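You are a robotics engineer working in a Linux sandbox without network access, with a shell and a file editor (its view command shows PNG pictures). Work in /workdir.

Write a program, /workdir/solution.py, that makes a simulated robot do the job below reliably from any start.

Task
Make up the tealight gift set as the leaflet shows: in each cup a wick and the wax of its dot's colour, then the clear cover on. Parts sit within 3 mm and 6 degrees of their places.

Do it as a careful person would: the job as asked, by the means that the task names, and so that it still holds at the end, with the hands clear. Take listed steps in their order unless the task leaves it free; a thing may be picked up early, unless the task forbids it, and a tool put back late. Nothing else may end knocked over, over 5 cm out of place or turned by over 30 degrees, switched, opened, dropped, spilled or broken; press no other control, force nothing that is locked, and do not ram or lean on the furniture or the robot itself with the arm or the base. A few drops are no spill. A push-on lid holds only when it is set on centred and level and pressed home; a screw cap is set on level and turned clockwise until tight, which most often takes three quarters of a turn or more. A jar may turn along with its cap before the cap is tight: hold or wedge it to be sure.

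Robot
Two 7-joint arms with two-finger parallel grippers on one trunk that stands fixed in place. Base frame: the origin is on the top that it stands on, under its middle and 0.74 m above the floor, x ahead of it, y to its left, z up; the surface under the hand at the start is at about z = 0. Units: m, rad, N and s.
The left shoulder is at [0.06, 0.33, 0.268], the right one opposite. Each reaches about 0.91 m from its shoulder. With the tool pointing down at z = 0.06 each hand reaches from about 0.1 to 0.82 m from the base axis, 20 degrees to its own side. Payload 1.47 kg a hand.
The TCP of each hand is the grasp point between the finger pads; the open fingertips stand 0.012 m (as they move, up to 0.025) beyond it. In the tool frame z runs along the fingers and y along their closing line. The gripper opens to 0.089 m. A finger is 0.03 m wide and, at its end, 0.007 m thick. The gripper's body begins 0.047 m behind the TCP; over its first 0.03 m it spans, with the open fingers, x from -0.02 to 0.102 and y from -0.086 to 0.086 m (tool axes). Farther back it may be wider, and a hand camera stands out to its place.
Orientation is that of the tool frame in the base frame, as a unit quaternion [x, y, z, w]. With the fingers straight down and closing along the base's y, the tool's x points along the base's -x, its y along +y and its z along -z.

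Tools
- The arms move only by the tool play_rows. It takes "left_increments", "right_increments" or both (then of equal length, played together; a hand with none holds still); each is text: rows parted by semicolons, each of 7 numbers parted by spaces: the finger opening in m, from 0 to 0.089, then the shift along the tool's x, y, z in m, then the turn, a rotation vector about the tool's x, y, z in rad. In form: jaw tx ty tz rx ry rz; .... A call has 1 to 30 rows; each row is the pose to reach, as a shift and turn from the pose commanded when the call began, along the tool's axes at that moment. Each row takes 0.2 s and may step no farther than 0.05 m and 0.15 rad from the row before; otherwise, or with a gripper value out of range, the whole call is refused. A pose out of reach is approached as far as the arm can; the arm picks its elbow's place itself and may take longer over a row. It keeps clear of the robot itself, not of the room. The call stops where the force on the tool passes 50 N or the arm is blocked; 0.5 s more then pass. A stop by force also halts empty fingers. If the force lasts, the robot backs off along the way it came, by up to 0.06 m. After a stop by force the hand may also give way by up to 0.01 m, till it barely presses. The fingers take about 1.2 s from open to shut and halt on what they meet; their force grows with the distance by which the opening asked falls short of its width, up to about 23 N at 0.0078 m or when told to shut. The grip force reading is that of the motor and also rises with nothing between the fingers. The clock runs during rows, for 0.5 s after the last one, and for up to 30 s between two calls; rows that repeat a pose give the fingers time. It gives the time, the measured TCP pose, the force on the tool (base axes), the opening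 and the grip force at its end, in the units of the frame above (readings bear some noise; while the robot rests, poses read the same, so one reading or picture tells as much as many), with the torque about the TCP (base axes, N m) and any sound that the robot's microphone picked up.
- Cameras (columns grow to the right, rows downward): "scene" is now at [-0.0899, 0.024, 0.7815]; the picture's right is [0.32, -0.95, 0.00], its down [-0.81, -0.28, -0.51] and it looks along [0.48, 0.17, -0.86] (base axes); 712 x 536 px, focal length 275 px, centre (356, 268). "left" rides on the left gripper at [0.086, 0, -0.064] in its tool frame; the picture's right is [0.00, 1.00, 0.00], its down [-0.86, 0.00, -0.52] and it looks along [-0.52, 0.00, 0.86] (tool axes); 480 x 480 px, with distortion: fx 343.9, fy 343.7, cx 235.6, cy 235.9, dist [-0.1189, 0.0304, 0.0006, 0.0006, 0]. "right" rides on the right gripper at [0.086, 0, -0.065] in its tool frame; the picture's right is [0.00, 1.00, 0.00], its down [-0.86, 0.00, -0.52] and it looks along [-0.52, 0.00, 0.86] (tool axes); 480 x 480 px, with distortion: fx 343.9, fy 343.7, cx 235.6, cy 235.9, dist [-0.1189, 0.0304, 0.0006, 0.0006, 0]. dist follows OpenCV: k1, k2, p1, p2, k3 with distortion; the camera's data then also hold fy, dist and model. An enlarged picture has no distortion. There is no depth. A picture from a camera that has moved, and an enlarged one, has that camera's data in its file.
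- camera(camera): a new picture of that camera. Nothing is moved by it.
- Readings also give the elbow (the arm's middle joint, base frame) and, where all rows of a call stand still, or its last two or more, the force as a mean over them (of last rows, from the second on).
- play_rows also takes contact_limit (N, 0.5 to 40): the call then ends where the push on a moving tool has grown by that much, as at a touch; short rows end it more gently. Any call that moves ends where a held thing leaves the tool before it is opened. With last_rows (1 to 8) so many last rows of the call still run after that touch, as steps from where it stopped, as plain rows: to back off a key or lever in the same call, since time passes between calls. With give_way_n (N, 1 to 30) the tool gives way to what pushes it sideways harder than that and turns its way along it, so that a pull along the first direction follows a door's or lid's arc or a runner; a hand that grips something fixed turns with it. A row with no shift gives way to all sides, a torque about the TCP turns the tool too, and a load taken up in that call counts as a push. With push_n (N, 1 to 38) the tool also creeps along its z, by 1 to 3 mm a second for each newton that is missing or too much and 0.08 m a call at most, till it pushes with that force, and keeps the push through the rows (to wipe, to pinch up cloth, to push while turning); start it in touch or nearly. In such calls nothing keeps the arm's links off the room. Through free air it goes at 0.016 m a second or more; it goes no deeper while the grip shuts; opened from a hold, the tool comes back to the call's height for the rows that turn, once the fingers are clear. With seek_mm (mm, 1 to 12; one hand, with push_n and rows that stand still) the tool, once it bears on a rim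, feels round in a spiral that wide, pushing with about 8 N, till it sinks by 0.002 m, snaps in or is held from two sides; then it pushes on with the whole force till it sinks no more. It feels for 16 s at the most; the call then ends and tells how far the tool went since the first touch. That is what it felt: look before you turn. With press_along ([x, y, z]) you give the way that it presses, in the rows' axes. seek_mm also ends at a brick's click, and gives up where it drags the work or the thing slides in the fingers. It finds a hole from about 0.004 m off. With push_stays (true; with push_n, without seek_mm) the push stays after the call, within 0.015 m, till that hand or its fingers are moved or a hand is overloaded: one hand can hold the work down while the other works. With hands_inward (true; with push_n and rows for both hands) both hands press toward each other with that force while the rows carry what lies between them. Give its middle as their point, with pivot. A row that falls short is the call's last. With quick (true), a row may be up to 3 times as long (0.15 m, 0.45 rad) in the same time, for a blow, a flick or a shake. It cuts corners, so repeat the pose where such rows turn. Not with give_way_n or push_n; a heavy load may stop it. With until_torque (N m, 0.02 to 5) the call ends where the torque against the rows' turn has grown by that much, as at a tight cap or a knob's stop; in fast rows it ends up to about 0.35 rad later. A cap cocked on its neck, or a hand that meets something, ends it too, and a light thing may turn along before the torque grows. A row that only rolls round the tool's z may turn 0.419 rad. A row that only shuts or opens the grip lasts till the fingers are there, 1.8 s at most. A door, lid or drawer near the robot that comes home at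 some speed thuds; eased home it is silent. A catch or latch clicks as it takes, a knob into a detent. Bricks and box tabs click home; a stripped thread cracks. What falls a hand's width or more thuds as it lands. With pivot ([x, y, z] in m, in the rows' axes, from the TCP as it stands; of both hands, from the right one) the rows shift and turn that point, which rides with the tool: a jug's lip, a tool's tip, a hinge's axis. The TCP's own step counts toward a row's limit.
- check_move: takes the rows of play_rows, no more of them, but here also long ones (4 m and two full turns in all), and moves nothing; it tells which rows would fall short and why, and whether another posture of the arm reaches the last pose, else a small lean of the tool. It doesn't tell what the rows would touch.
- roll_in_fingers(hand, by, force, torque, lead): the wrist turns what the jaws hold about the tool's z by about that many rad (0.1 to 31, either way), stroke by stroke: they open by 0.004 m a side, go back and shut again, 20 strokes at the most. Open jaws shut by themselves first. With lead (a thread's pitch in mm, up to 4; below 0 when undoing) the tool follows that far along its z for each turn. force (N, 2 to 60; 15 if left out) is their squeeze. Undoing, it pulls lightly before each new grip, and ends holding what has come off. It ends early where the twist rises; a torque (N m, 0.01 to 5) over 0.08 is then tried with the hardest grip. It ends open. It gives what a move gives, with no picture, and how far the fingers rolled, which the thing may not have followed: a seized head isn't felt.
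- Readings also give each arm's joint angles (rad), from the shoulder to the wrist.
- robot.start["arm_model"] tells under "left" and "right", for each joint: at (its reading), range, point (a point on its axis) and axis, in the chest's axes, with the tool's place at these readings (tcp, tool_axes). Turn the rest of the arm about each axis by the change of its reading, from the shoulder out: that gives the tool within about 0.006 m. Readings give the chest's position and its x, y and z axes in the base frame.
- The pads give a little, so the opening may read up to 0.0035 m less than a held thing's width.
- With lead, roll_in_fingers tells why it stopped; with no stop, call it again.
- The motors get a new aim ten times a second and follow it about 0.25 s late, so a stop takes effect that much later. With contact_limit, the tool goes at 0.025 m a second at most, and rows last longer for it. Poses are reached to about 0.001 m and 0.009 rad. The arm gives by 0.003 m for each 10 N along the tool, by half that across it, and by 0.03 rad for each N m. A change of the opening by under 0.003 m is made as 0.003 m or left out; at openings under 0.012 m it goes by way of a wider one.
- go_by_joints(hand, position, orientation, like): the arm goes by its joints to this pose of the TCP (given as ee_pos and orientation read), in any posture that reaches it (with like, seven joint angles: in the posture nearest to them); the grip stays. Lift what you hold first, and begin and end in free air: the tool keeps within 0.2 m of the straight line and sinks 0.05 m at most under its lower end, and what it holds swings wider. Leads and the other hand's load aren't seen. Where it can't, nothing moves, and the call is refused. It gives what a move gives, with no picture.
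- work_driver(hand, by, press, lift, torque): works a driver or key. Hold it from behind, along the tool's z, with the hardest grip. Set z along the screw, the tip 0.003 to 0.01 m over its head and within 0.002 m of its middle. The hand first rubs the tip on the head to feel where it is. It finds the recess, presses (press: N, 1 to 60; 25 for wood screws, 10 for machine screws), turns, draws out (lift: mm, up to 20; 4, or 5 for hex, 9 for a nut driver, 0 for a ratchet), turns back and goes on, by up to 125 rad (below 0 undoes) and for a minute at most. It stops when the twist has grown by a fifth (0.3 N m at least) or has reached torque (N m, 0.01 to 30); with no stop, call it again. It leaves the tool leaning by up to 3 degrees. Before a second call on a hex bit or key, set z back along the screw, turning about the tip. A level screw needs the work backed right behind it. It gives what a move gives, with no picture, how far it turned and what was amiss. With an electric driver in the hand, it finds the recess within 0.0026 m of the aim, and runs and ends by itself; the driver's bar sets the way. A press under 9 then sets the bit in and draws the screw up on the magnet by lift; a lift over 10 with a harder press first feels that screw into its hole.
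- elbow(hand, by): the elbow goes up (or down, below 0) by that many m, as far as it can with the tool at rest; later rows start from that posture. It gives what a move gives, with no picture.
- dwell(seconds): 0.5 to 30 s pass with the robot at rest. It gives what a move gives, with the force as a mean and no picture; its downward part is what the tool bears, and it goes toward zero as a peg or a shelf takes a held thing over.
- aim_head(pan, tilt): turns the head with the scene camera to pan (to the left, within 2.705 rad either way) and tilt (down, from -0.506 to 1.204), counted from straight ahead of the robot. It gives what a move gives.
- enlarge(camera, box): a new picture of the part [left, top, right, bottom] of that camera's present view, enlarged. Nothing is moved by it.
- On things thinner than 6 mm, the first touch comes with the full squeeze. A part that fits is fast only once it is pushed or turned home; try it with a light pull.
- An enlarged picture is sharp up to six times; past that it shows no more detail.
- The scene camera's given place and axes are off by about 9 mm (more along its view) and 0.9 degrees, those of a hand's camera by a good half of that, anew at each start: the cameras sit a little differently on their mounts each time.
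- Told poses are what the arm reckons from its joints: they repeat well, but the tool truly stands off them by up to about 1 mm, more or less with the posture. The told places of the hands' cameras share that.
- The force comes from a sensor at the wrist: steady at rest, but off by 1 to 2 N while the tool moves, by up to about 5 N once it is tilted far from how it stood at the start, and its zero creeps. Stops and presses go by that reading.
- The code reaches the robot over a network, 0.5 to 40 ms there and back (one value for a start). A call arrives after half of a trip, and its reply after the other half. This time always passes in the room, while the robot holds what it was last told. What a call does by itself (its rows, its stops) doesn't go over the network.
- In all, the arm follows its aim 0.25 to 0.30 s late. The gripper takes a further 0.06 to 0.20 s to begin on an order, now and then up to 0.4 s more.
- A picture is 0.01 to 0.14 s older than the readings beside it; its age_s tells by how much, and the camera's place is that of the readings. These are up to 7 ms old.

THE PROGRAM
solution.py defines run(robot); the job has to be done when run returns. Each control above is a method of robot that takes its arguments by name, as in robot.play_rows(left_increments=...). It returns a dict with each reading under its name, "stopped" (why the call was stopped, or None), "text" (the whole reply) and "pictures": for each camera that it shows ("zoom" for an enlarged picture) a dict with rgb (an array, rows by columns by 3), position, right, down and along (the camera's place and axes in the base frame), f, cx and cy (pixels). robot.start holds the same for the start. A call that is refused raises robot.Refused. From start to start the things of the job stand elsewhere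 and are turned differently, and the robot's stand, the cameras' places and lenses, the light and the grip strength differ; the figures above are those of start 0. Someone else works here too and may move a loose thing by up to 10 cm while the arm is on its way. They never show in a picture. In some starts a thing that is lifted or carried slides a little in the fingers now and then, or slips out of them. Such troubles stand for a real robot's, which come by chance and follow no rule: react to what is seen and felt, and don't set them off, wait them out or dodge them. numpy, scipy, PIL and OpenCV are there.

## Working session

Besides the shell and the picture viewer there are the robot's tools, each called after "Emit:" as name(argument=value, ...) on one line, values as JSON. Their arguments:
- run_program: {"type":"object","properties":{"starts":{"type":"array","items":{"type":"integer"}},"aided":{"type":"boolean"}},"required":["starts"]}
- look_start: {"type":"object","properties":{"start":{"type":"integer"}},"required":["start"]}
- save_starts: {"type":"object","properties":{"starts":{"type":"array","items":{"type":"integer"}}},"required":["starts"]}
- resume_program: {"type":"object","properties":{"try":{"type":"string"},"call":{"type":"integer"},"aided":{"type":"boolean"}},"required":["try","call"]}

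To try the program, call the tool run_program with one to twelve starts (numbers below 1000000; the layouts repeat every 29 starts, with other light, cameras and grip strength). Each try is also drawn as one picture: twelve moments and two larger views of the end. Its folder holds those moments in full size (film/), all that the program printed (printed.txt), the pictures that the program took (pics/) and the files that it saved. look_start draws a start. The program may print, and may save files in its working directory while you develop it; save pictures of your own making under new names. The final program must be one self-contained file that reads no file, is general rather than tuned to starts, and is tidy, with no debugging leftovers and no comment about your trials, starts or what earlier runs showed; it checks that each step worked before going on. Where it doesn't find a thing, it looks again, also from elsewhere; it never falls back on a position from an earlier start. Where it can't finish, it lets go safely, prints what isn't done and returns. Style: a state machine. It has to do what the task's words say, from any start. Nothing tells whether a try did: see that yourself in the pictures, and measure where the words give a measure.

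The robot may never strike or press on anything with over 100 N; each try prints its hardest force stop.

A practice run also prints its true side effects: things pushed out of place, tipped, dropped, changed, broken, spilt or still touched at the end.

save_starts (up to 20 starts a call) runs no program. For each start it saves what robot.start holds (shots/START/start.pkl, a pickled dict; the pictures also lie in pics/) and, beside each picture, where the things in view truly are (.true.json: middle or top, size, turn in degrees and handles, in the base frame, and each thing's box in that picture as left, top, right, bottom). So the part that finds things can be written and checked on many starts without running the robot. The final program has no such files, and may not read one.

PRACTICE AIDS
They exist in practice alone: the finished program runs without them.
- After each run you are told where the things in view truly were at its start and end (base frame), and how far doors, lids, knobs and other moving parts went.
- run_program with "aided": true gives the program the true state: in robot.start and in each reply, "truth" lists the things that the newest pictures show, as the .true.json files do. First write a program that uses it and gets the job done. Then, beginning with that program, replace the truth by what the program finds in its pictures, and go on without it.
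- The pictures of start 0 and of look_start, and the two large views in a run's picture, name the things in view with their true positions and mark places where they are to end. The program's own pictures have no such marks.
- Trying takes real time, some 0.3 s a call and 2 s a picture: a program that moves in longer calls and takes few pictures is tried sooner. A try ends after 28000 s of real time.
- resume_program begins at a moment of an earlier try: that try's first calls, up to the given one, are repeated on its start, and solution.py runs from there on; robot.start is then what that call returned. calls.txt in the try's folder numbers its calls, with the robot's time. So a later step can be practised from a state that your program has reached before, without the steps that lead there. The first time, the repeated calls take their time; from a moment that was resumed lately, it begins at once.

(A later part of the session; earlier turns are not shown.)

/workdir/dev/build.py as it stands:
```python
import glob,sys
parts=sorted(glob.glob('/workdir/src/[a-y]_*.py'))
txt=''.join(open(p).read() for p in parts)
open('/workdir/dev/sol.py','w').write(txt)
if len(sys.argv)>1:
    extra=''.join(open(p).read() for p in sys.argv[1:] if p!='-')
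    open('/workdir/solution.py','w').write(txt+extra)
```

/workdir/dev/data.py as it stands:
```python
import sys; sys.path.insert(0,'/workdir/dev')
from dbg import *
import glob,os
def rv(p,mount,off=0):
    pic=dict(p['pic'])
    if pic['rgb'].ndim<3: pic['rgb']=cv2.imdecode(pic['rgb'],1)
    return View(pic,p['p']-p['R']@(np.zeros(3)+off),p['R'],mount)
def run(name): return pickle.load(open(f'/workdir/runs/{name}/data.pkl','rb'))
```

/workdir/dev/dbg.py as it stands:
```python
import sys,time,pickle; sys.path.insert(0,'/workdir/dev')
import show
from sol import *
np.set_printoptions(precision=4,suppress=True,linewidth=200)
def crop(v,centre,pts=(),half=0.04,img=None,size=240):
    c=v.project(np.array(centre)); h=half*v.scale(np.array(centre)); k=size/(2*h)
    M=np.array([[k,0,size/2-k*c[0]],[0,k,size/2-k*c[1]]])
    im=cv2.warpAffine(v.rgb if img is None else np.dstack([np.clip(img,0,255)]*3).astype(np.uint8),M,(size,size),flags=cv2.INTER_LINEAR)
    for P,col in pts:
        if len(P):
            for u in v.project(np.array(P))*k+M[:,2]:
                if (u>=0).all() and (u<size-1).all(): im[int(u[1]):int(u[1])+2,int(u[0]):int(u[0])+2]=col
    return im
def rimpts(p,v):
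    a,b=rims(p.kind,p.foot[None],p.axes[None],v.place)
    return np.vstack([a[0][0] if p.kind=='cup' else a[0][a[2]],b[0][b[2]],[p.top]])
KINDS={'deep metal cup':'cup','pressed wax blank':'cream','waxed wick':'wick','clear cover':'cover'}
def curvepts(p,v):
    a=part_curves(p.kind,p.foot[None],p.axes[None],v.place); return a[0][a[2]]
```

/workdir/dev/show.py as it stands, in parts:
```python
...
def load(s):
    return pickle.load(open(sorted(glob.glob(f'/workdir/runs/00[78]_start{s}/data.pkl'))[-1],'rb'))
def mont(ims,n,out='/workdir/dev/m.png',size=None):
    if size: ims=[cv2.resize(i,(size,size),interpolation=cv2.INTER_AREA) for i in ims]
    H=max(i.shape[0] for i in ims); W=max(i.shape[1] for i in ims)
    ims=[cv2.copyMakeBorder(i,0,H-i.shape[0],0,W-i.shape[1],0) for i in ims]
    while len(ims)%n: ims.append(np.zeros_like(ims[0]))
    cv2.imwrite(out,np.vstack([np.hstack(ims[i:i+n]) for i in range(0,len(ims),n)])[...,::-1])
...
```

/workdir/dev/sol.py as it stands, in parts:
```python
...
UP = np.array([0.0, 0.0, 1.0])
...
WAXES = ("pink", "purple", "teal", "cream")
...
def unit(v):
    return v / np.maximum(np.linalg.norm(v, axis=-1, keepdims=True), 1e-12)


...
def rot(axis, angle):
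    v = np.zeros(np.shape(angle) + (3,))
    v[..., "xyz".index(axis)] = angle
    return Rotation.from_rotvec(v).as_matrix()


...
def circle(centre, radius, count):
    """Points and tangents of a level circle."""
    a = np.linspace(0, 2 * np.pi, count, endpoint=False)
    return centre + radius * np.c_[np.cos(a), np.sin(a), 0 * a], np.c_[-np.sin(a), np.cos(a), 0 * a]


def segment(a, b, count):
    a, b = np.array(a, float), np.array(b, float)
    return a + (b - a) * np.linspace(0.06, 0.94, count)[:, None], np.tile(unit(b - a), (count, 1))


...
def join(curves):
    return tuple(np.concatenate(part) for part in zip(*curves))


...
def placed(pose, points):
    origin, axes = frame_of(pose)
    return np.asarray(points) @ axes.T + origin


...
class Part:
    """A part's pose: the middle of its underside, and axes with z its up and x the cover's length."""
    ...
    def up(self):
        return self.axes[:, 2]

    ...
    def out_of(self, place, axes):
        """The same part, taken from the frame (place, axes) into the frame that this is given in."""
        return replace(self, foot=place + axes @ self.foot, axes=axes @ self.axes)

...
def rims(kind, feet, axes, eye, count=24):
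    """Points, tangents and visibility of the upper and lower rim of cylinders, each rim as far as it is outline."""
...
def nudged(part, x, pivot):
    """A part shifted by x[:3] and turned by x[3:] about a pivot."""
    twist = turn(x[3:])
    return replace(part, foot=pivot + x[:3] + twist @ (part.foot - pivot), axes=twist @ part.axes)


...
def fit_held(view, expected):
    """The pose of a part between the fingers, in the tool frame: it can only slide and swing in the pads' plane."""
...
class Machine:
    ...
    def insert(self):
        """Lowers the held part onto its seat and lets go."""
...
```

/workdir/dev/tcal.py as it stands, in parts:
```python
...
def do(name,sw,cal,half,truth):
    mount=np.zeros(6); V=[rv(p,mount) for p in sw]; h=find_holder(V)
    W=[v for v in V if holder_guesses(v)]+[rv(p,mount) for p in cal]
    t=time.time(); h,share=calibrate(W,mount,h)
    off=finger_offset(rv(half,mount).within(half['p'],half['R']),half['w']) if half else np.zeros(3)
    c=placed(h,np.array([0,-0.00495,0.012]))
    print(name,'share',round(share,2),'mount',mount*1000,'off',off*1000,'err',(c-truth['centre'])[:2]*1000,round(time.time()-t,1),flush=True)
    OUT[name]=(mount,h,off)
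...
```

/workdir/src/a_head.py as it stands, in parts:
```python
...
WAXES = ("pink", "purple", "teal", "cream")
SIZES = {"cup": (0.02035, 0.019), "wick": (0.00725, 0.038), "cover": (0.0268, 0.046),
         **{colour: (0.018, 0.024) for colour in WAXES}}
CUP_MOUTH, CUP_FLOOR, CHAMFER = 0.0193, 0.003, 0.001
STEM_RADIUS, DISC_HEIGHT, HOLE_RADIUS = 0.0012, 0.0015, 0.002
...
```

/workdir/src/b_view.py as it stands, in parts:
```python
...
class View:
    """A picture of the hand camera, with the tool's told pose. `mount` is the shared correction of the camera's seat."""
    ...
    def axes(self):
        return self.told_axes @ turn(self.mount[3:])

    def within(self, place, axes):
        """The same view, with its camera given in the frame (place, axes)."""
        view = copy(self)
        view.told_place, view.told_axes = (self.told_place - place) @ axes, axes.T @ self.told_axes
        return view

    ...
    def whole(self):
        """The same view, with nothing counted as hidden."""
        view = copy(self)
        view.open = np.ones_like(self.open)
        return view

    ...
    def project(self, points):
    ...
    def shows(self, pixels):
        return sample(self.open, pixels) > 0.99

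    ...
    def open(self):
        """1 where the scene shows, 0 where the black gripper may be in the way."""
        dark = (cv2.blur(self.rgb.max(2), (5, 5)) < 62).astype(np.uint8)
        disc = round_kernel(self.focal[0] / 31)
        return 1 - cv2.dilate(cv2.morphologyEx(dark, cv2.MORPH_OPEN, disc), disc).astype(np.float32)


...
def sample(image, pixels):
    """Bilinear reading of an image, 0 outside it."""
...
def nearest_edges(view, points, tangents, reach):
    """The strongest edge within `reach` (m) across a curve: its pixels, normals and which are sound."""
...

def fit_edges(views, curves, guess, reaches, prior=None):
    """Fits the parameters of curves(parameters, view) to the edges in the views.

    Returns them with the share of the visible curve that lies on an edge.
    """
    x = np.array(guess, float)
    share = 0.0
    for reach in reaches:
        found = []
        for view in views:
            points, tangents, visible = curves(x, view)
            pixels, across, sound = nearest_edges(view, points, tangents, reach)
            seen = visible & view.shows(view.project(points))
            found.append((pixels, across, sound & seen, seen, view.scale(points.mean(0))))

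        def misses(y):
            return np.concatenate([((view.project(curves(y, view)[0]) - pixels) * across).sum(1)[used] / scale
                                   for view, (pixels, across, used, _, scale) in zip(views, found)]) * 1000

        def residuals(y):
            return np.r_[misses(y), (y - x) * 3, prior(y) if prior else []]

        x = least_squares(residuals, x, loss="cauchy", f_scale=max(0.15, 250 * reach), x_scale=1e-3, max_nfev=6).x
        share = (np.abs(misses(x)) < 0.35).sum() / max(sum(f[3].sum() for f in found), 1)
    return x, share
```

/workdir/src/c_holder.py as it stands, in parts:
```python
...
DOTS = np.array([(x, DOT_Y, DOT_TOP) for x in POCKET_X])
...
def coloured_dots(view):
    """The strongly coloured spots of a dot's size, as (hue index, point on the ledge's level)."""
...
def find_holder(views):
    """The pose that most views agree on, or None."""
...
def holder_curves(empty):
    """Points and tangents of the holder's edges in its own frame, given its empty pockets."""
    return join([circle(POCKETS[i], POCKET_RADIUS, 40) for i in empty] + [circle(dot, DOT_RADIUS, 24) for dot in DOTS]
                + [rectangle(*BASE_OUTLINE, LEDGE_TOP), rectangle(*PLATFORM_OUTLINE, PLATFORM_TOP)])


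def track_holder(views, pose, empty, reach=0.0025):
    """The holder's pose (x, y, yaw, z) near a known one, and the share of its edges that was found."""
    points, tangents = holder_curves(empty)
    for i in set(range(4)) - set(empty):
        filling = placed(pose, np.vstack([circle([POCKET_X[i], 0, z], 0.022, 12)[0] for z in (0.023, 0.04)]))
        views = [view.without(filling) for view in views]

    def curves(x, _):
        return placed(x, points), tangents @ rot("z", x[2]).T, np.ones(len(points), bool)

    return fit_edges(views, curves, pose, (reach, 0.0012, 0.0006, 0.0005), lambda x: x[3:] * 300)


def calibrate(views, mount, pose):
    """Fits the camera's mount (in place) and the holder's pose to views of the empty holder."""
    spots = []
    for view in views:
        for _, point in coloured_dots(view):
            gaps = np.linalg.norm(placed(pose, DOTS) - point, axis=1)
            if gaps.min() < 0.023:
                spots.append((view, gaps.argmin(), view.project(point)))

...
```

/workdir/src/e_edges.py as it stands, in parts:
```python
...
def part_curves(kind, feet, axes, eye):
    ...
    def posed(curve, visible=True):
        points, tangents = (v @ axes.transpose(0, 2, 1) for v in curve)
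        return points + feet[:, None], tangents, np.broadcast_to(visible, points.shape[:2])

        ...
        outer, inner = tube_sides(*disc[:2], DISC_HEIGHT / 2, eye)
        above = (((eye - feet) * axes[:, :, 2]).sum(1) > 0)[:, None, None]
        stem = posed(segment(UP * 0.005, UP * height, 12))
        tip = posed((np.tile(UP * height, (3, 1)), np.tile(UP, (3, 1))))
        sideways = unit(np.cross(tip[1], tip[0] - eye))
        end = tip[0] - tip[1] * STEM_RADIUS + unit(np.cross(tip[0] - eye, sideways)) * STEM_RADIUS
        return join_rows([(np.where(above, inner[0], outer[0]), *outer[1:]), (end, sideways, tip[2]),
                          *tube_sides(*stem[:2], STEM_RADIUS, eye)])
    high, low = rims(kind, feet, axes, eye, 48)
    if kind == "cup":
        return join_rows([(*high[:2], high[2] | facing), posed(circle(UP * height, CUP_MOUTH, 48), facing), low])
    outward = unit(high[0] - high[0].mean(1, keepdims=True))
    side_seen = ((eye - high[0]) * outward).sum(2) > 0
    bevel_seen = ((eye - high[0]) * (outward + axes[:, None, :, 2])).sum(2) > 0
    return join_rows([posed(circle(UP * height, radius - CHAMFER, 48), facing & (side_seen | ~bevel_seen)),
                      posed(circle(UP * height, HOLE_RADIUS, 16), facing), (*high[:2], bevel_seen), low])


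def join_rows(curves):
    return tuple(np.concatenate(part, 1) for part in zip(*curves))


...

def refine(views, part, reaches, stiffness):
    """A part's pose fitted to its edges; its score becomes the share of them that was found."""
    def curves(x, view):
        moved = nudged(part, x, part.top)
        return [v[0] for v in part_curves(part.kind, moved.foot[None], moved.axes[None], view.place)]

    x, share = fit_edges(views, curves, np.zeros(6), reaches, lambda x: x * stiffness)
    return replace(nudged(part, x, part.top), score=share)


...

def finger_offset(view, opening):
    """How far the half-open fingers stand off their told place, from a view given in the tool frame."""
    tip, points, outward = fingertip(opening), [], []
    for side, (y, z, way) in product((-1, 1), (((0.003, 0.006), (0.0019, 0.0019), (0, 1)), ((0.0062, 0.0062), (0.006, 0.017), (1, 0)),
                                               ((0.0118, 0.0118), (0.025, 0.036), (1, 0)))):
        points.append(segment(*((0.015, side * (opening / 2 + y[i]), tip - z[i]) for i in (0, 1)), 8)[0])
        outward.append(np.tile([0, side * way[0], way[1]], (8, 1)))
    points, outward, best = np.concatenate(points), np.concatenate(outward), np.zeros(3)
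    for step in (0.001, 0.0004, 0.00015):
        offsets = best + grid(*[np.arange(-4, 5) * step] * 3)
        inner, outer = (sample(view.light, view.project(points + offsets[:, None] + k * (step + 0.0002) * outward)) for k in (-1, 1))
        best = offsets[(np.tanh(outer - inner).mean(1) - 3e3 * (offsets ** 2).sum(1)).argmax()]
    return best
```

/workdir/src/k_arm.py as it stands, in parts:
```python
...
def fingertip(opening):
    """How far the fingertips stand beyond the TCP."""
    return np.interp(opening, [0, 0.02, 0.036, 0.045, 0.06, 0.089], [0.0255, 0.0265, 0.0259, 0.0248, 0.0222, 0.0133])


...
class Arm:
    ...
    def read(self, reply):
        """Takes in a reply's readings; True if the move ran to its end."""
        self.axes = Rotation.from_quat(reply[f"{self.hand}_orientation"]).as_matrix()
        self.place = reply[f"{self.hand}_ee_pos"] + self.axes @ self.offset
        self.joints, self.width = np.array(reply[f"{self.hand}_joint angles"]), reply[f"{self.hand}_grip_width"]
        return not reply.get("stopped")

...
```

View /workdir/dev/m.png

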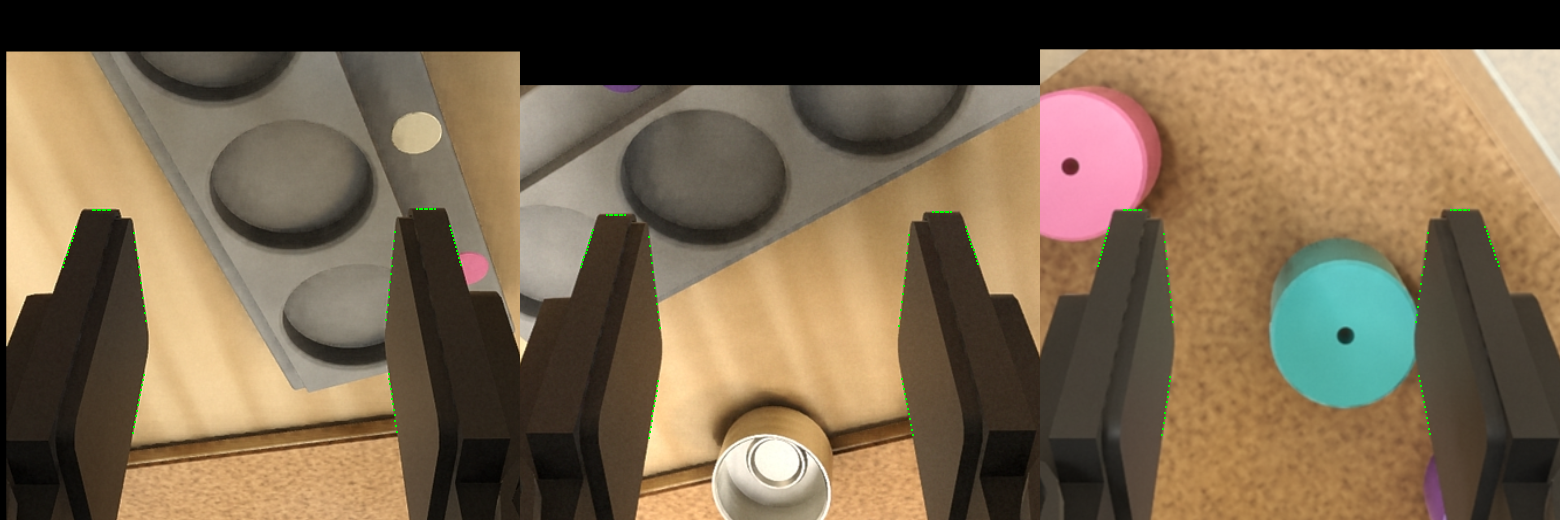

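```bash
cd /workdir && python3 - <<'E'
p='src/b_view.py'; s=open(p).read()
old=s[s.index('def fit_edges('):]
new='''def fit_edges(views, curves, guess, reaches, stiffness):
    """Fits the parameters of curves(parameters, view) to the edges in the views; `stiffness` draws them to zero.

    Returns them with the share of the visible curve that lies on an edge.
    """
    x, prior, share = np.array(guess, float), np.diag(np.square(stiffness)), 0.0
    for reach in reaches if views else ():
        found = []
        for view in views:
            points, tangents, visible = curves(x, view)
            pixels, across, sound = nearest_edges(view, points, tangents, reach)
            seen = visible & view.shows(view.project(points))
            found.append((pixels, across, sound & seen, seen, view.scale(points.mean(0))))

        def misses(y):
            return np.concatenate([((view.project(curves(y, view)[0]) - pixels) * across).sum(1)[used] / scale
                                   for view, (pixels, across, used, _, scale) in zip(views, found)]) * 1000

        miss, step = misses(x), np.zeros(len(x))
        slope = np.column_stack([(misses(x + nudge) - miss) / 1e-5 for nudge in 1e-5 * np.eye(len(x))])
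        for _ in range(10):
            weighted = slope.T / (1 + ((miss + slope @ step) / max(0.15, 250 * reach)) ** 2)
            step = -np.linalg.solve(weighted @ slope + prior + 9 * np.eye(len(x)), weighted @ miss + prior @ x)
        x = x + step
        share = (np.abs(misses(x)) < 0.35).sum() / max(sum(f[3].sum() for f in found), 1)
    return x, share
'''
s=s.replace(old,new); open(p,'w').write(s)

p='src/c_holder.py'; s=open(p).read()
s=s.replace("(reach, 0.0012, 0.0006, 0.0005), lambda x: x[3:] * 300)","(reach, 0.0012, 0.0006, 0.0005), [0, 0, 0, 300])")
old=s[s.index('def calibrate('):]
new='''def finger_curves(opening):
    """Points and tangents of the fingers' outlines, in the tool frame."""
    lines = (((0.015, 0.003, 0.0016), (0.015, 0.006, 0.0016)), ((0.015, 0.0073, 0.005), (0.015, 0.0073, 0.014)),
             ((-0.015, 0.0001, 0.007), (-0.015, 0.0001, 0.019)), ((0.012, 0, 0.0016), (-0.01, 0, 0.0016)))
    return join(segment(*((x, side * (opening / 2 + y), fingertip(opening) - z) for x, y, z in line), 80)
                for side, line in product((-1, 1), lines))


def calibrate(views, fingers, opening, mount, pose):
    """Fits the camera's mount (in place) and the holder's pose to views of the empty holder and one of the fingers."""
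    spots = []
    for view in views:
        for _, point in coloured_dots(view):
            gaps = np.linalg.norm(placed(pose, DOTS) - point, axis=1)
            if gaps.min() < 0.023:
                spots.append((view, gaps.argmin(), view.project(point)))
    if len(spots) < 8:
        return pose, 0.0
    stiffness = np.r_[0, 0, 0, np.full(3, 1 / 0.006), np.full(3, 1 / 0.015)]

    def dot_misses(x):
        mount[:] = x[3:]
        dots = placed(x[:3], DOTS)
        return np.r_[np.arcsinh(np.concatenate([view.project(dots[i]) - pixel for view, i, pixel in spots])), stiffness * x]

    def curves(x, view):
        mount[:] = x[3:]
        points, tangents = finger_shape if view is fingers else (placed(x[:3], shape[0]), shape[1] @ rot("z", x[2]).T)
        return points, tangents, np.ones(len(points), bool)

    shape, finger_shape = holder_curves(range(4)), finger_curves(opening)
    x = least_squares(dot_misses, np.r_[pose, np.zeros(6)], x_scale=1e-2).x
    x, _ = fit_edges(views, curves, x, (0.002, 0.001), stiffness)
    x, share = fit_edges([*views, fingers], curves, x, (0.002, 0.001, 0.0007), stiffness)
    mount[:] = x[3:]
    return x[:3], share
'''
s=s.replace(old,new); open(p,'w').write(s)

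p='src/e_edges.py'; s=open(p).read()
s=s[:s.index('\n\ndef finger_offset')]
s=s.replace("reaches, lambda x: x * stiffness)","reaches, stiffness)")
open(p,'w').write(s)
p='src/k_arm.py'; s=open(p).read()
s=s.replace("[0.0255, 0.0265, 0.0259, 0.0248, 0.0222, 0.0133]","[0.0241, 0.0251, 0.0245, 0.0234, 0.0208, 0.012]")
open(p,'w').write(s)

p='dev/tcal.py'; s=open(p).read()
s=s.replace("""h,share=calibrate(W,mount,h)
    off=finger_offset(rv(half,mount).within(half['p'],half['R']),half['w']) if half else np.zeros(3)""","""h0=h; F=rv(half,mount).within(half['p'],half['R']).whole(); h,share=calibrate(W,F,half['w'],mount,h)
    fc=finger_curves(half['w']); off=fit_edges([F],lambda x,v:(fc[0]+x,fc[1],np.ones(len(fc[0]),bool)),np.zeros(3),(0.001,0.0005),[1e5,0,0])[0]""")
s=s.replace("    mount=np.zeros(6); V","    if not half: return print(name,find_holder([rv(p,np.zeros(6)) for p in sw]),truth['centre'],len(cal))\n    mount=np.zeros(6); V")
open(p,'w').write(s)
E
python3 dev/build.py; python3 dev/tcal.py
```

```text
[[ 0.   -0.86 -0.52]
 [ 1.    0.    0.  ]
 [ 0.   -0.52  0.86]]
008_start1 share 0.86 mount [-4.52 -4.93 -7.3   1.56 -2.96 -3.55] off [-0.   -0.01  0.09] err [ 0.03 -0.29] 0.9
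008_start10 share 0.85 mount [ 1.69 -2.64 -6.42  2.8  -0.42 -7.67] off [-0.   -0.    0.17] err [ 0.68 -0.12] 0.8
008_start11 share 0.87 mount [ 3.25 -2.71 -2.15 -2.46  2.55  3.28] off [0.   0.05 0.14] err [-0.    0.38] 0.9
008_start13 share 0.86 mount [-0.25  2.38 -0.88  4.25  1.55  6.84] off [-0.   -0.01  0.08] err [ 0.14 -0.71] 0.9
008_start15 share 0.86 mount [-3.77 -5.08 -0.9  -3.6   8.74 -1.78] off [-0.    0.   -0.05] err [-0.93  0.61] 0.9
008_start21 share 0.89 mount [ 0.46 -2.66  1.41 -0.61  5.53  4.4 ] off [0.   0.02 0.03] err [-0.23  0.25] 1.0
008_start22 share 0.88 mount [  2.26  -3.54   3.59  -2.89   1.73 -10.93] off [-0.    0.03 -0.03] err [0.21 0.29] 0.8
008_start24 share 0.89 mount [ 3.89  1.16  4.99 -0.41  5.79 -9.89] off [-0.    0.03 -0.03] err [ 0.18 -0.43] 1.1
008_start25 share 0.88 mount [-4.68  0.39 -5.14 -7.56 -3.23  4.31] off [ 0.    0.02 -0.03] err [-0.37  0.04] 0.8
008_start27 share 0.75 mount [ 2.19  3.02  6.21  8.65 -5.78 -2.75] off [ 0.    0.02 -0.2 ] err [-0.47 -0.35] 1.0
008_start28 share 0.76 mount [-0.91 -0.62  3.3   0.08  1.13  3.92] off [0.   0.05 0.08] err [-0.13 -0.78] 0.9
008_start9 share 0.74 mount [  1.05   2.19 -10.23   7.92  -1.12  -8.64] off [-0.   -0.01  0.03] err [0.56 0.56] 0.9
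010_start13 share 0.84 mount [-0.24  2.48 -0.78  5.23  0.99  6.87] off [-0.   -0.03  0.1 ] err [ 0.2  -0.68] 0.9
010_start20 share 0.82 mount [-0.32 -3.16  5.73 -3.   12.93  2.45] off [ 0.    0.   -0.01] err [-0.66  0.44] 0.4
010_start21 share 0.8 mount [ 0.69 -2.52  1.52  0.31  3.14  3.69] off [-0.    0.    0.01] err [0.01 0.44] 1.0
010_start22 share 0.86 mount [  2.1   -3.43   3.68  -2.33   2.5  -12.51] off [ 0.    0.01 -0.07] err [0.03 0.25] 0.9
010_start24 share 0.84 mount [  3.77   1.09   5.17  -1.01   6.51 -10.62] off [0.   0.02 0.01] err [ 0.2  -0.39] 0.5
010_start8 share 0.75 mount [-2.98 -1.95 -4.04  5.88  0.59  0.24] off [ 0.   -0.01 -0.02] err [0.18 0.78] 1.0
```

```bash
cd /workdir && cat > dev/theld.py <<'E'
from data import *
np.set_printoptions(precision=1)
C=pickle.load(open('dev/cal2.pkl','rb'))
NM={'cup':'deep metal cup','wick':'waxed wick','cover':'clear cover'}
def cases():
    for name in [n for n in C if '010' in n]:
        D=run(name); L=D['data']; mount=C[name][0]
        P=[(p,d['offset']) for d in L if d['state']!='calibrate' for p in d['pics'] if not p['box']]
        A=np.vstack([np.c_[p['R'],np.eye(3)] for p,o in P]); b=np.concatenate([np.array(p['pic']['position'])-(p['p']-p['R']@o) for p,o in P])
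        dd=np.linalg.lstsq(A,b,rcond=None)[0][3:]
        if np.abs(D['mount']-mount)[:3].max()>0.004: continue
        for g,c in zip(L,L[1:]):
            if g['state']=='grasp' and c['state']=='carry' and len(c['pics'])>1:
                h=Part(*c['held']); p=c['pics'][1]; Rg=g['pics'][0]['R']; off=c['offset']
                h.foot=h.foot+(off-dd@Rg)*[1,0,1]; tp=p['p']-p['R']@off
                w=h.out_of(tp,p['R']); T=[t for t in c['pics'][0]['truth'] if t['name']==NM.get(h.kind,'pressed wax blank')]
                if not T: continue
                t=min(T,key=lambda t:np.linalg.norm(w.middle-t['centre']))
                pic=dict(p['pic']); pic['rgb']=cv2.imdecode(pic['rgb'],1)
                yield name,View(pic,np.zeros(3),np.eye(3),mount).whole(),h,(t['centre']-tp)@p['R'],t['tilt'],p['R'],p['w']
if __name__=='__main__':
    ims=[]
    for name,v,h,true,tilt,R,w in cases():
        if len(sys.argv)>1 and ('wax' if h.kind in WAXES else h.kind) not in sys.argv[1:]: continue
        t=time.time(); f=fit_held(v,h)
        print(name,h.kind,'exp err',(h.middle-true)*1000,'fit err',(f.middle-true)*1000,'share',round(f.score,2),'dtilt',round(np.degrees(np.arccos(min(f.up@h.up,1)))),'true',tilt,round(time.time()-t,1))
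        ims.append(crop(v,h.top,[(curvepts(h,v)[::2],(255,0,0)),(curvepts(f,v)[::2],(0,255,0))],0.032,size=380))
    show.mont(ims[:16],4)
E
python3 dev/theld.py cup
```

```text
010_start13 cup exp err [0.7 0.4 0.6] fit err [-0.3  0.4  0.4] share 0.79 dtilt 0 true 0 0.6
010_start13 cup exp err [0.2 0.  0.2] fit err [-1.6  0.   2.6] share 0.81 dtilt 2 true 0 0.4
010_start13 cup exp err [ 1.1  0.3 -0.7] fit err [-1.9  0.3  1.9] share 0.91 dtilt 1 true 1 0.4
010_start21 cup exp err [0.7 0.4 0.6] fit err [-1.9  0.1  2.6] share 0.91 dtilt 3 true 2 0.4
010_start21 cup exp err [ 1.3 -0.1  0.5] fit err [-0.1 -0.1  0.5] share 0.77 dtilt 1 true 1 0.4
010_start21 cup exp err [ 0.3 -0.3  0. ] fit err [-1.6 -0.3  2. ] share 0.93 dtilt 0 true 0 0.4
010_start21 cup exp err [0.6 0.6 0.4] fit err [-2.1  0.5  2.1] share 0.92 dtilt 1 true 0 0.4
010_start22 cup exp err [-0.1 -0.4  3.6] fit err [-1.6 -0.3  1.7] share 0.81 dtilt 1 true 1 0.4
010_start22 cup exp err [ 0.7 -0.8 -0.2] fit err [-1.6 -0.7  2.3] share 0.94 dtilt 2 true 1 0.4
010_start22 cup exp err [ 2.4 -0.  -0.7] fit err [-0.6  0.  -0.3] share 0.95 dtilt 3 true 3 0.4
010_start22 cup exp err [ 0.8  0.1 -0.2] fit err [0.1 0.2 0.3] share 0.93 dtilt 1 true 1 0.4
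010_start24 cup exp err [0.9 0.4 0.5] fit err [-1.5  0.4  2.5] share 0.89 dtilt 1 true 1 0.4
010_start24 cup exp err [-0.6 -0.6  0.5] fit err [-0.4 -0.5  0.1] share 0.89 dtilt 0 true 0 0.4
010_start24 cup exp err [ 0.6 -0.4  0.7] fit err [-0.3 -0.3 -0. ] share 0.93 dtilt 1 true 1 0.4
010_start24 cup exp err [-0.3  0.2  0.2] fit err [-2.   0.1  2. ] share 0.94 dtilt 1 true 0 0.4
```

View /workdir/dev/m.png

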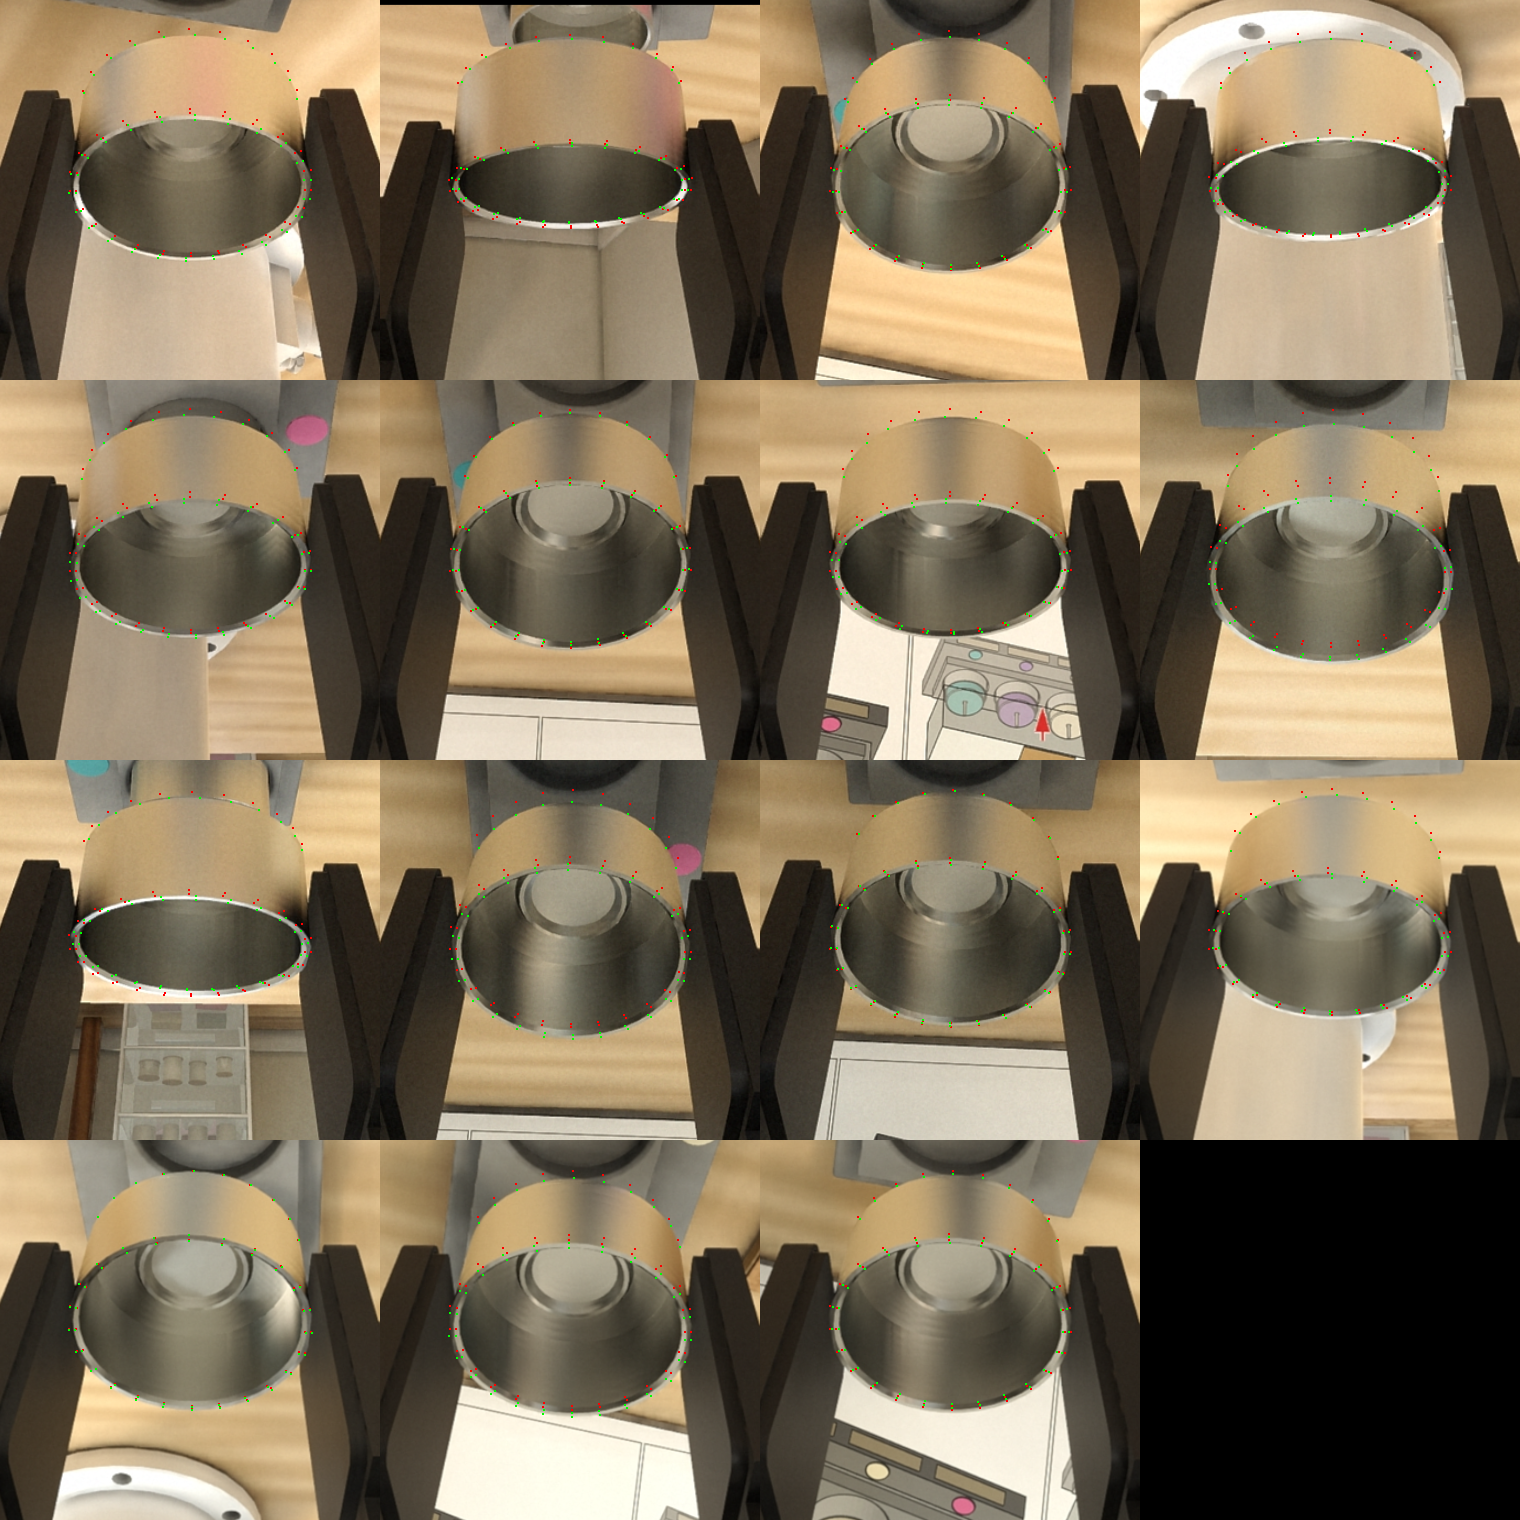

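```bash
cd /workdir && cat > dev/tcup.py <<'E'
from theld import *
np.set_printoptions(precision=2)
X=[]; prof=[]
for name,v,h,true,tilt,R,w in cases():
    if h.kind!='cup': continue
    f=fit_held(v,h); ray=unit(f.top-v.place)
    f.foot=f.foot+ray*((true-f.middle)@ray)
    def curves(x,_):
        m=nudged(f,np.r_[x[0]*np.cross([0,1,0],ray)+[0,x[1],0],x[2],x[3],0],f.top)
        a=circle(UP*0.019,x[4],96); b=circle(UP*0.019,x[5],96); c=circle(UP*x[7],x[6],96)
        P,T=join([a,b,c]); P=P@m.axes.T+m.foot; T=T@m.axes.T
        vis=np.r_[np.ones(192,bool),((v.place-P[192:])*unit(P[192:]-m.foot)).sum(1)>0.01]
        return P,T,vis
    x,share=fit_edges([v],curves,[0,0,0,0,0.0200,0.0189,0.02,0.001],(0.0004,0.0003,0.0003),[0,0,1,1,0,0,0,0])
    print(name,w,x*1000,round(share,2)); X.append(x)
print(np.mean(X,0)*1000,np.std(X,0)*1000)
D=run('008_start1'); print([t for t in D['things'] if 'cup' in t['name']][:2])
E
python3 dev/tcup.py
```

```text
010_start13 0.0401 [  0.13   0.27 -10.26  -0.62  19.95  19.13  19.89   0.88] 0.81
010_start13 0.0401 [ -0.01  -0.02   0.22 -18.5   18.59  18.55  20.03   1.61] 0.92
010_start13 0.0405 [ -0.01   0.01   4.21 -14.69  19.78  18.56  20.26   1.92] 0.84
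010_start21 0.0403 [-0.02  0.01 -0.62 -0.41 19.94 18.75 19.71  1.24] 0.93
010_start21 0.0403 [ 0.04  0.04  0.01  9.05 20.32 19.54 20.23  1.13] 0.75
010_start21 0.0403 [ -0.04  -0.03   0.76 -12.69  19.88  18.63  20.41   2.06] 0.9
010_start21 0.0403 [  0.02   0.03  -0.39 -11.71  19.86  18.5   20.2    1.92] 0.93
010_start22 0.04 [ 0.11 -0.01  5.7  -8.1  19.91 18.58 20.19  1.93] 0.91
010_start22 0.04 [-0.02 -0.02  0.2   1.83 20.15 18.82 20.07  1.61] 0.92
010_start22 0.0405 [  0.18  -0.02   0.55 -45.55  19.47  18.67  20.62   1.48] 0.79
010_start22 0.0405 [  0.19   0.02  11.48 -37.96  19.46  18.78  20.68   1.73] 0.75
010_start24 0.0404 [  0.03  -0.01   2.15 -13.71  20.03  18.56  20.19   1.89] 0.88
010_start24 0.0404 [  0.1    0.13  -2.06 -27.63  19.81  18.86  20.43   1.26] 0.85
010_start24 0.0404 [ 0.03 -0.02 -0.9   9.06 20.32 19.5  20.2   1.06] 0.9
010_start24 0.0404 [ -0.05   0.01   2.88 -13.35  19.78  18.51  20.17   1.79] 0.91
[  0.05   0.03   0.93 -12.33  19.82  18.8   20.22   1.57] [ 0.08  0.08  4.43 15.17  0.41  0.33  0.24  0.36]
[{'name': 'deep metal cup', 'centre': [0.252, 0.238, 0.019], 'size': [0.041, 0.041, 0.019], 'yaw': 148.0, 'tilt': 0, 'foot_top_z': [0.009, 0.028]}, {'name': 'deep metal cup', 'centre': [0.244, 0.363, 0.019], 'size': [0.041, 0.041, 0.019], 'yaw': 167.0, 'tilt': 0, 'foot_top_z': [0.009, 0.028]}]
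```

```bash
cd /workdir && cat > dev/tcup.py <<'E'
from theld import *
ims=[]
for name,v,h,true,tilt,R,w in cases():
    if h.kind!='cup': continue
    f=fit_held(v,h); ray=unit(f.top-v.place)
    f.foot=f.foot+ray*((true-f.middle)@ray)
    rs=np.arange(0.017,0.0225,0.00005)
    P=np.array([circle(UP*0.019,r,360)[0] for r in rs])@f.axes.T+f.foot
    im=sample(v.rgb,v.project(P)).copy()
    for r in (0.018,0.019,0.020,0.021): im[int(round((r-0.017)/0.00005)),::12]=(255,0,0)
    ims.append(im)
show.mont(ims,3)
im=cv2.imread('dev/m.png'); cv2.imwrite('dev/m.png',cv2.resize(im,None,fx=1.4,fy=1.4))
E
python3 dev/tcup.py
```

```text
(no output)
```

View /workdir/dev/m.png

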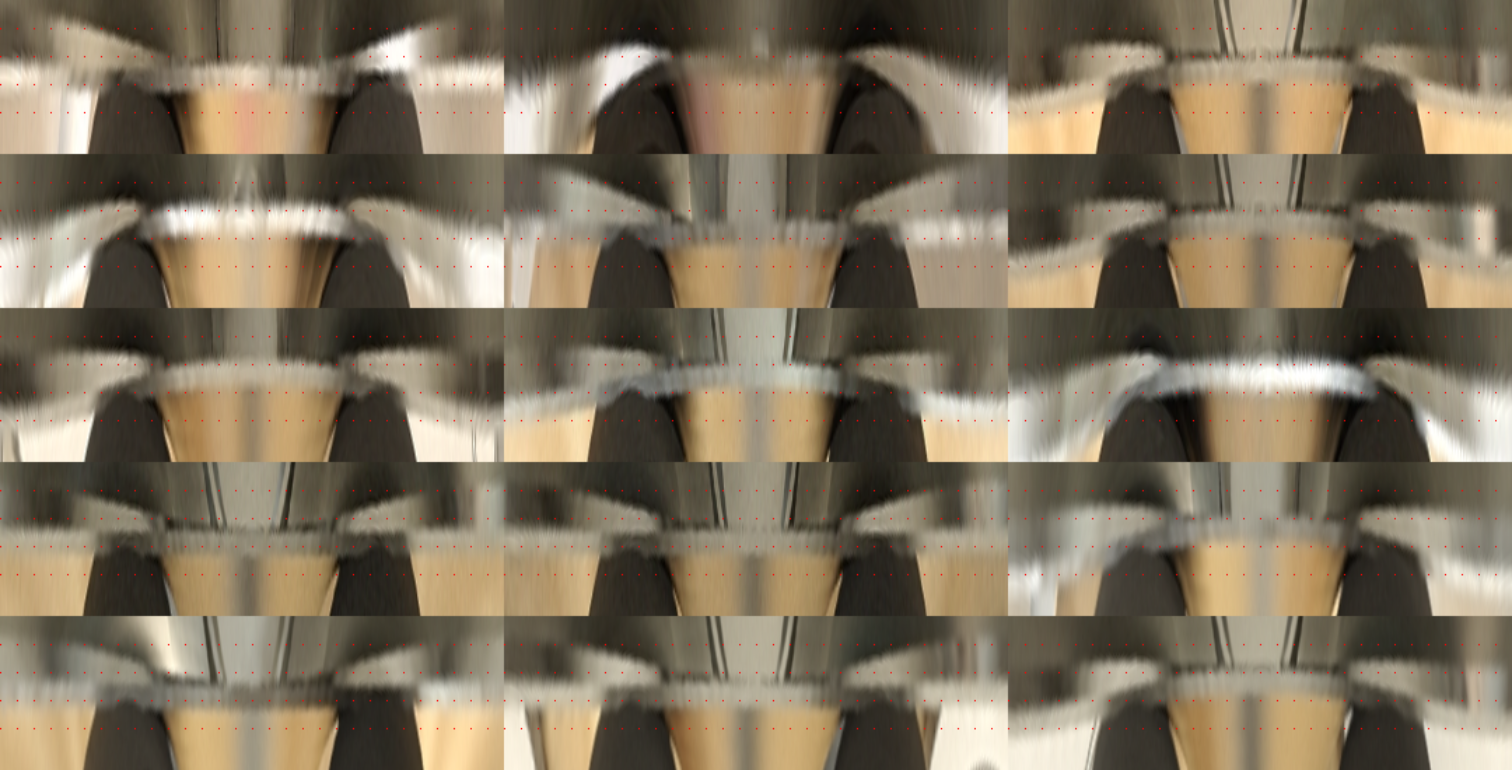

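```bash
cd /workdir && python3 - <<'E'
p='src/e_edges.py'; s=open(p).read()
old=s[s.index("    high, low = rims(kind, feet, axes, eye, 48)"):s.index("    side_seen = ((eye - high[0])")]
new='''    high, low = rims(kind, feet, axes, eye, 48)
    outward = unit(high[0] - high[0].mean(1, keepdims=True))
    if kind == "cup":
        mouth, throat = posed(circle(UP * height, CUP_MOUTH, 48)), posed(circle(UP * (height - CHAMFER), CUP_THROAT, 48))
        bevel_seen = ((eye - high[0]) * (0.65 * axes[:, None, :, 2] - outward)).sum(2, keepdims=True) > 0
        inner = np.where(bevel_seen, throat[0], mouth[0]), mouth[1], mouth[2] & facing
        return join_rows([(*high[:2], high[2] | facing), inner, low])
'''
s=s.replace(old,new); open(p,'w').write(s)
p='src/a_head.py'; s=open(p).read()
s=s.replace('CUP_MOUTH, CUP_FLOOR, CHAMFER = 0.0193, 0.003, 0.001','CUP_MOUTH, CUP_THROAT, CUP_FLOOR, CHAMFER = 0.0193, 0.0186, 0.003, 0.001').replace('(0.02035, 0.019)','(0.0202, 0.019)')
open(p,'w').write(s)
E
python3 dev/build.py; python3 dev/theld.py
```

```text
010_start13 cup exp err [0.7 0.4 0.6] fit err [ 0.2  0.4 -0.2] share 0.93 dtilt 1 true 0 0.7
010_start13 cup exp err [0.2 0.  0.2] fit err [-0.3  0.   0. ] share 0.82 dtilt 0 true 0 0.5
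010_start13 cup exp err [ 1.1  0.3 -0.7] fit err [-0.1  0.3 -0.6] share 0.94 dtilt 1 true 1 0.5
010_start21 cup exp err [0.7 0.4 0.6] fit err [-0.2  0.2 -0.1] share 0.87 dtilt 2 true 2 0.4
010_start21 cup exp err [ 1.3 -0.1  0.5] fit err [ 0.4 -0.1 -0. ] share 0.87 dtilt 1 true 1 0.4
010_start21 cup exp err [ 0.3 -0.3  0. ] fit err [ 0.4 -0.4 -0.7] share 0.89 dtilt 0 true 0 0.4
010_start21 cup exp err [0.6 0.6 0.4] fit err [-0.4  0.6 -0.3] share 0.9 dtilt 1 true 0 0.4
010_start21 wick exp err [0.3 0.1 0.3] fit err [ 0.5  0.1 -0.4] share 0.76 dtilt 3 true 1 0.3
010_start21 wick exp err [0.  0.5 0.9] fit err [ 2.3  0.5 -2.4] share 0.86 dtilt 2 true 0 0.3
010_start21 wick exp err [ 0.4 -0.   0.6] fit err [ 1.1 -0.1 -1.7] share 0.8 dtilt 1 true 0 0.3
010_start21 wick exp err [-0.  -0.1 -0.1] fit err [ 0.6 -0.3 -1.6] share 0.75 dtilt 2 true 0 0.4
010_start21 pink exp err [ 1.   0.5 -0.2] fit err [-0.4  0.5  0.3] share 0.95 dtilt 0 true 0 0.5
010_start21 cream exp err [0.8 0.3 0.6] fit err [0.2 0.3 0.1] share 0.93 dtilt 0 true 0 0.5
010_start21 purple exp err [1.6 0.4 0.3] fit err [-0.5  0.4  0.2] share 1.0 dtilt 0 true 0 0.5
010_start21 teal exp err [ 1.4 -0.2  0.5] fit err [-0.7 -0.3  0.7] share 1.0 dtilt 0 true 0 0.5
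010_start21 cover exp err [1.2 0.3 0.1] fit err [-1.4  0.2  0.6] share 0.98 dtilt 0 true 0 0.3
010_start22 cup exp err [-0.1 -0.4  3.6] fit err [-0.  -0.4 -0.4] share 0.91 dtilt 0 true 1 0.5
010_start22 cup exp err [ 0.7 -0.8 -0.2] fit err [ 0.  -0.7 -0.4] share 0.89 dtilt 1 true 1 0.5
010_start22 cup exp err [ 2.4 -0.  -0.7] fit err [-0.   0.  -0.9] share 0.97 dtilt 3 true 3 0.5
010_start22 cup exp err [ 0.8  0.1 -0.2] fit err [ 0.6  0.2 -0.2] share 0.94 dtilt 1 true 1 0.5
010_start22 wick exp err [-1.  -0.4  0.5] fit err [-1.3 -0.2  0.7] share 0.88 dtilt 1 true 0 0.4
010_start22 wick exp err [-0.7 -0.4  0.1] fit err [ 3.7 -0.3  0.8] share 0.78 dtilt 13 true 0 0.4
010_start22 wick exp err [-0.6 -0.3  0.8] fit err [ 0.9 -0.1 -2.1] share 0.9 dtilt 1 true 0 0.3
010_start22 wick exp err [-0.2 -0.3  0.6] fit err [ 3.2 -0.1  1.2] share 0.78 dtilt 11 true 0 0.3
010_start22 teal exp err [0.1 0.2 0.3] fit err [-0.6  0.2  0.3] share 0.98 dtilt 0 true 1 0.5
010_start22 purple exp err [-0.2  0.2  0.5] fit err [-0.5  0.2  0.4] share 0.94 dtilt 0 true 0 0.5
010_start22 cream exp err [-0.4  0.3  0.4] fit err [0.4 0.5 0.1] share 0.94 dtilt 5 true 5 0.4
010_start22 pink exp err [-0.3  0.5  0.1] fit err [-0.4  0.4  0. ] share 1.0 dtilt 0 true 0 0.5
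010_start22 cover exp err [ 0.9 -0.6  0.2] fit err [-0.8 -0.6  0.3] share 1.0 dtilt 0 true 0 0.3
010_start24 cup exp err [0.9 0.4 0.5] fit err [ 0.2  0.5 -0. ] share 0.94 dtilt 1 true 1 0.5
010_start24 cup exp err [-0.6 -0.6  0.5] fit err [ 0.1 -0.5 -0.4] share 0.95 dtilt 0 true 0 0.5
010_start24 cup exp err [ 0.6 -0.4  0.7] fit err [ 0.1 -0.3 -0.6] share 0.94 dtilt 1 true 1 0.5
010_start24 cup exp err [-0.3  0.2  0.2] fit err [-0.3  0.2 -0.5] share 0.95 dtilt 0 true 0 0.5
010_start24 wick exp err [-0.1  0.4  0.4] fit err [ 0.9  0.3 -1.3] share 0.88 dtilt 1 true 0 0.4
010_start24 wick exp err [-0.8  0.4  0.3] fit err [ 4.2  0.6 -4.7] share 0.8 dtilt 4 true 0 0.4
010_start24 wick exp err [-0.4  0.2  0.7] fit err [ 3.1  0.2 -3.7] share 0.84 dtilt 2 true 0 0.4
```

```bash
cd /workdir && python3 dev/theld.py wick >/dev/null; python3 - <<'E'
import sys; sys.path.insert(0,'/workdir/dev')
from theld import *
ims=[]
for name,v,h,true,tilt,R,w in cases():
    if h.kind!='wick': continue
    f=fit_held(v,h); h.foot=h.foot+(true-h.middle)*[0.5,0,1]
    ims.append(crop(v,h.middle,[(curvepts(f,v)[::2],(0,255,0))],0.021,size=500))
show.mont(ims[:8],4,size=400)
E
```

```text
(no output)
```

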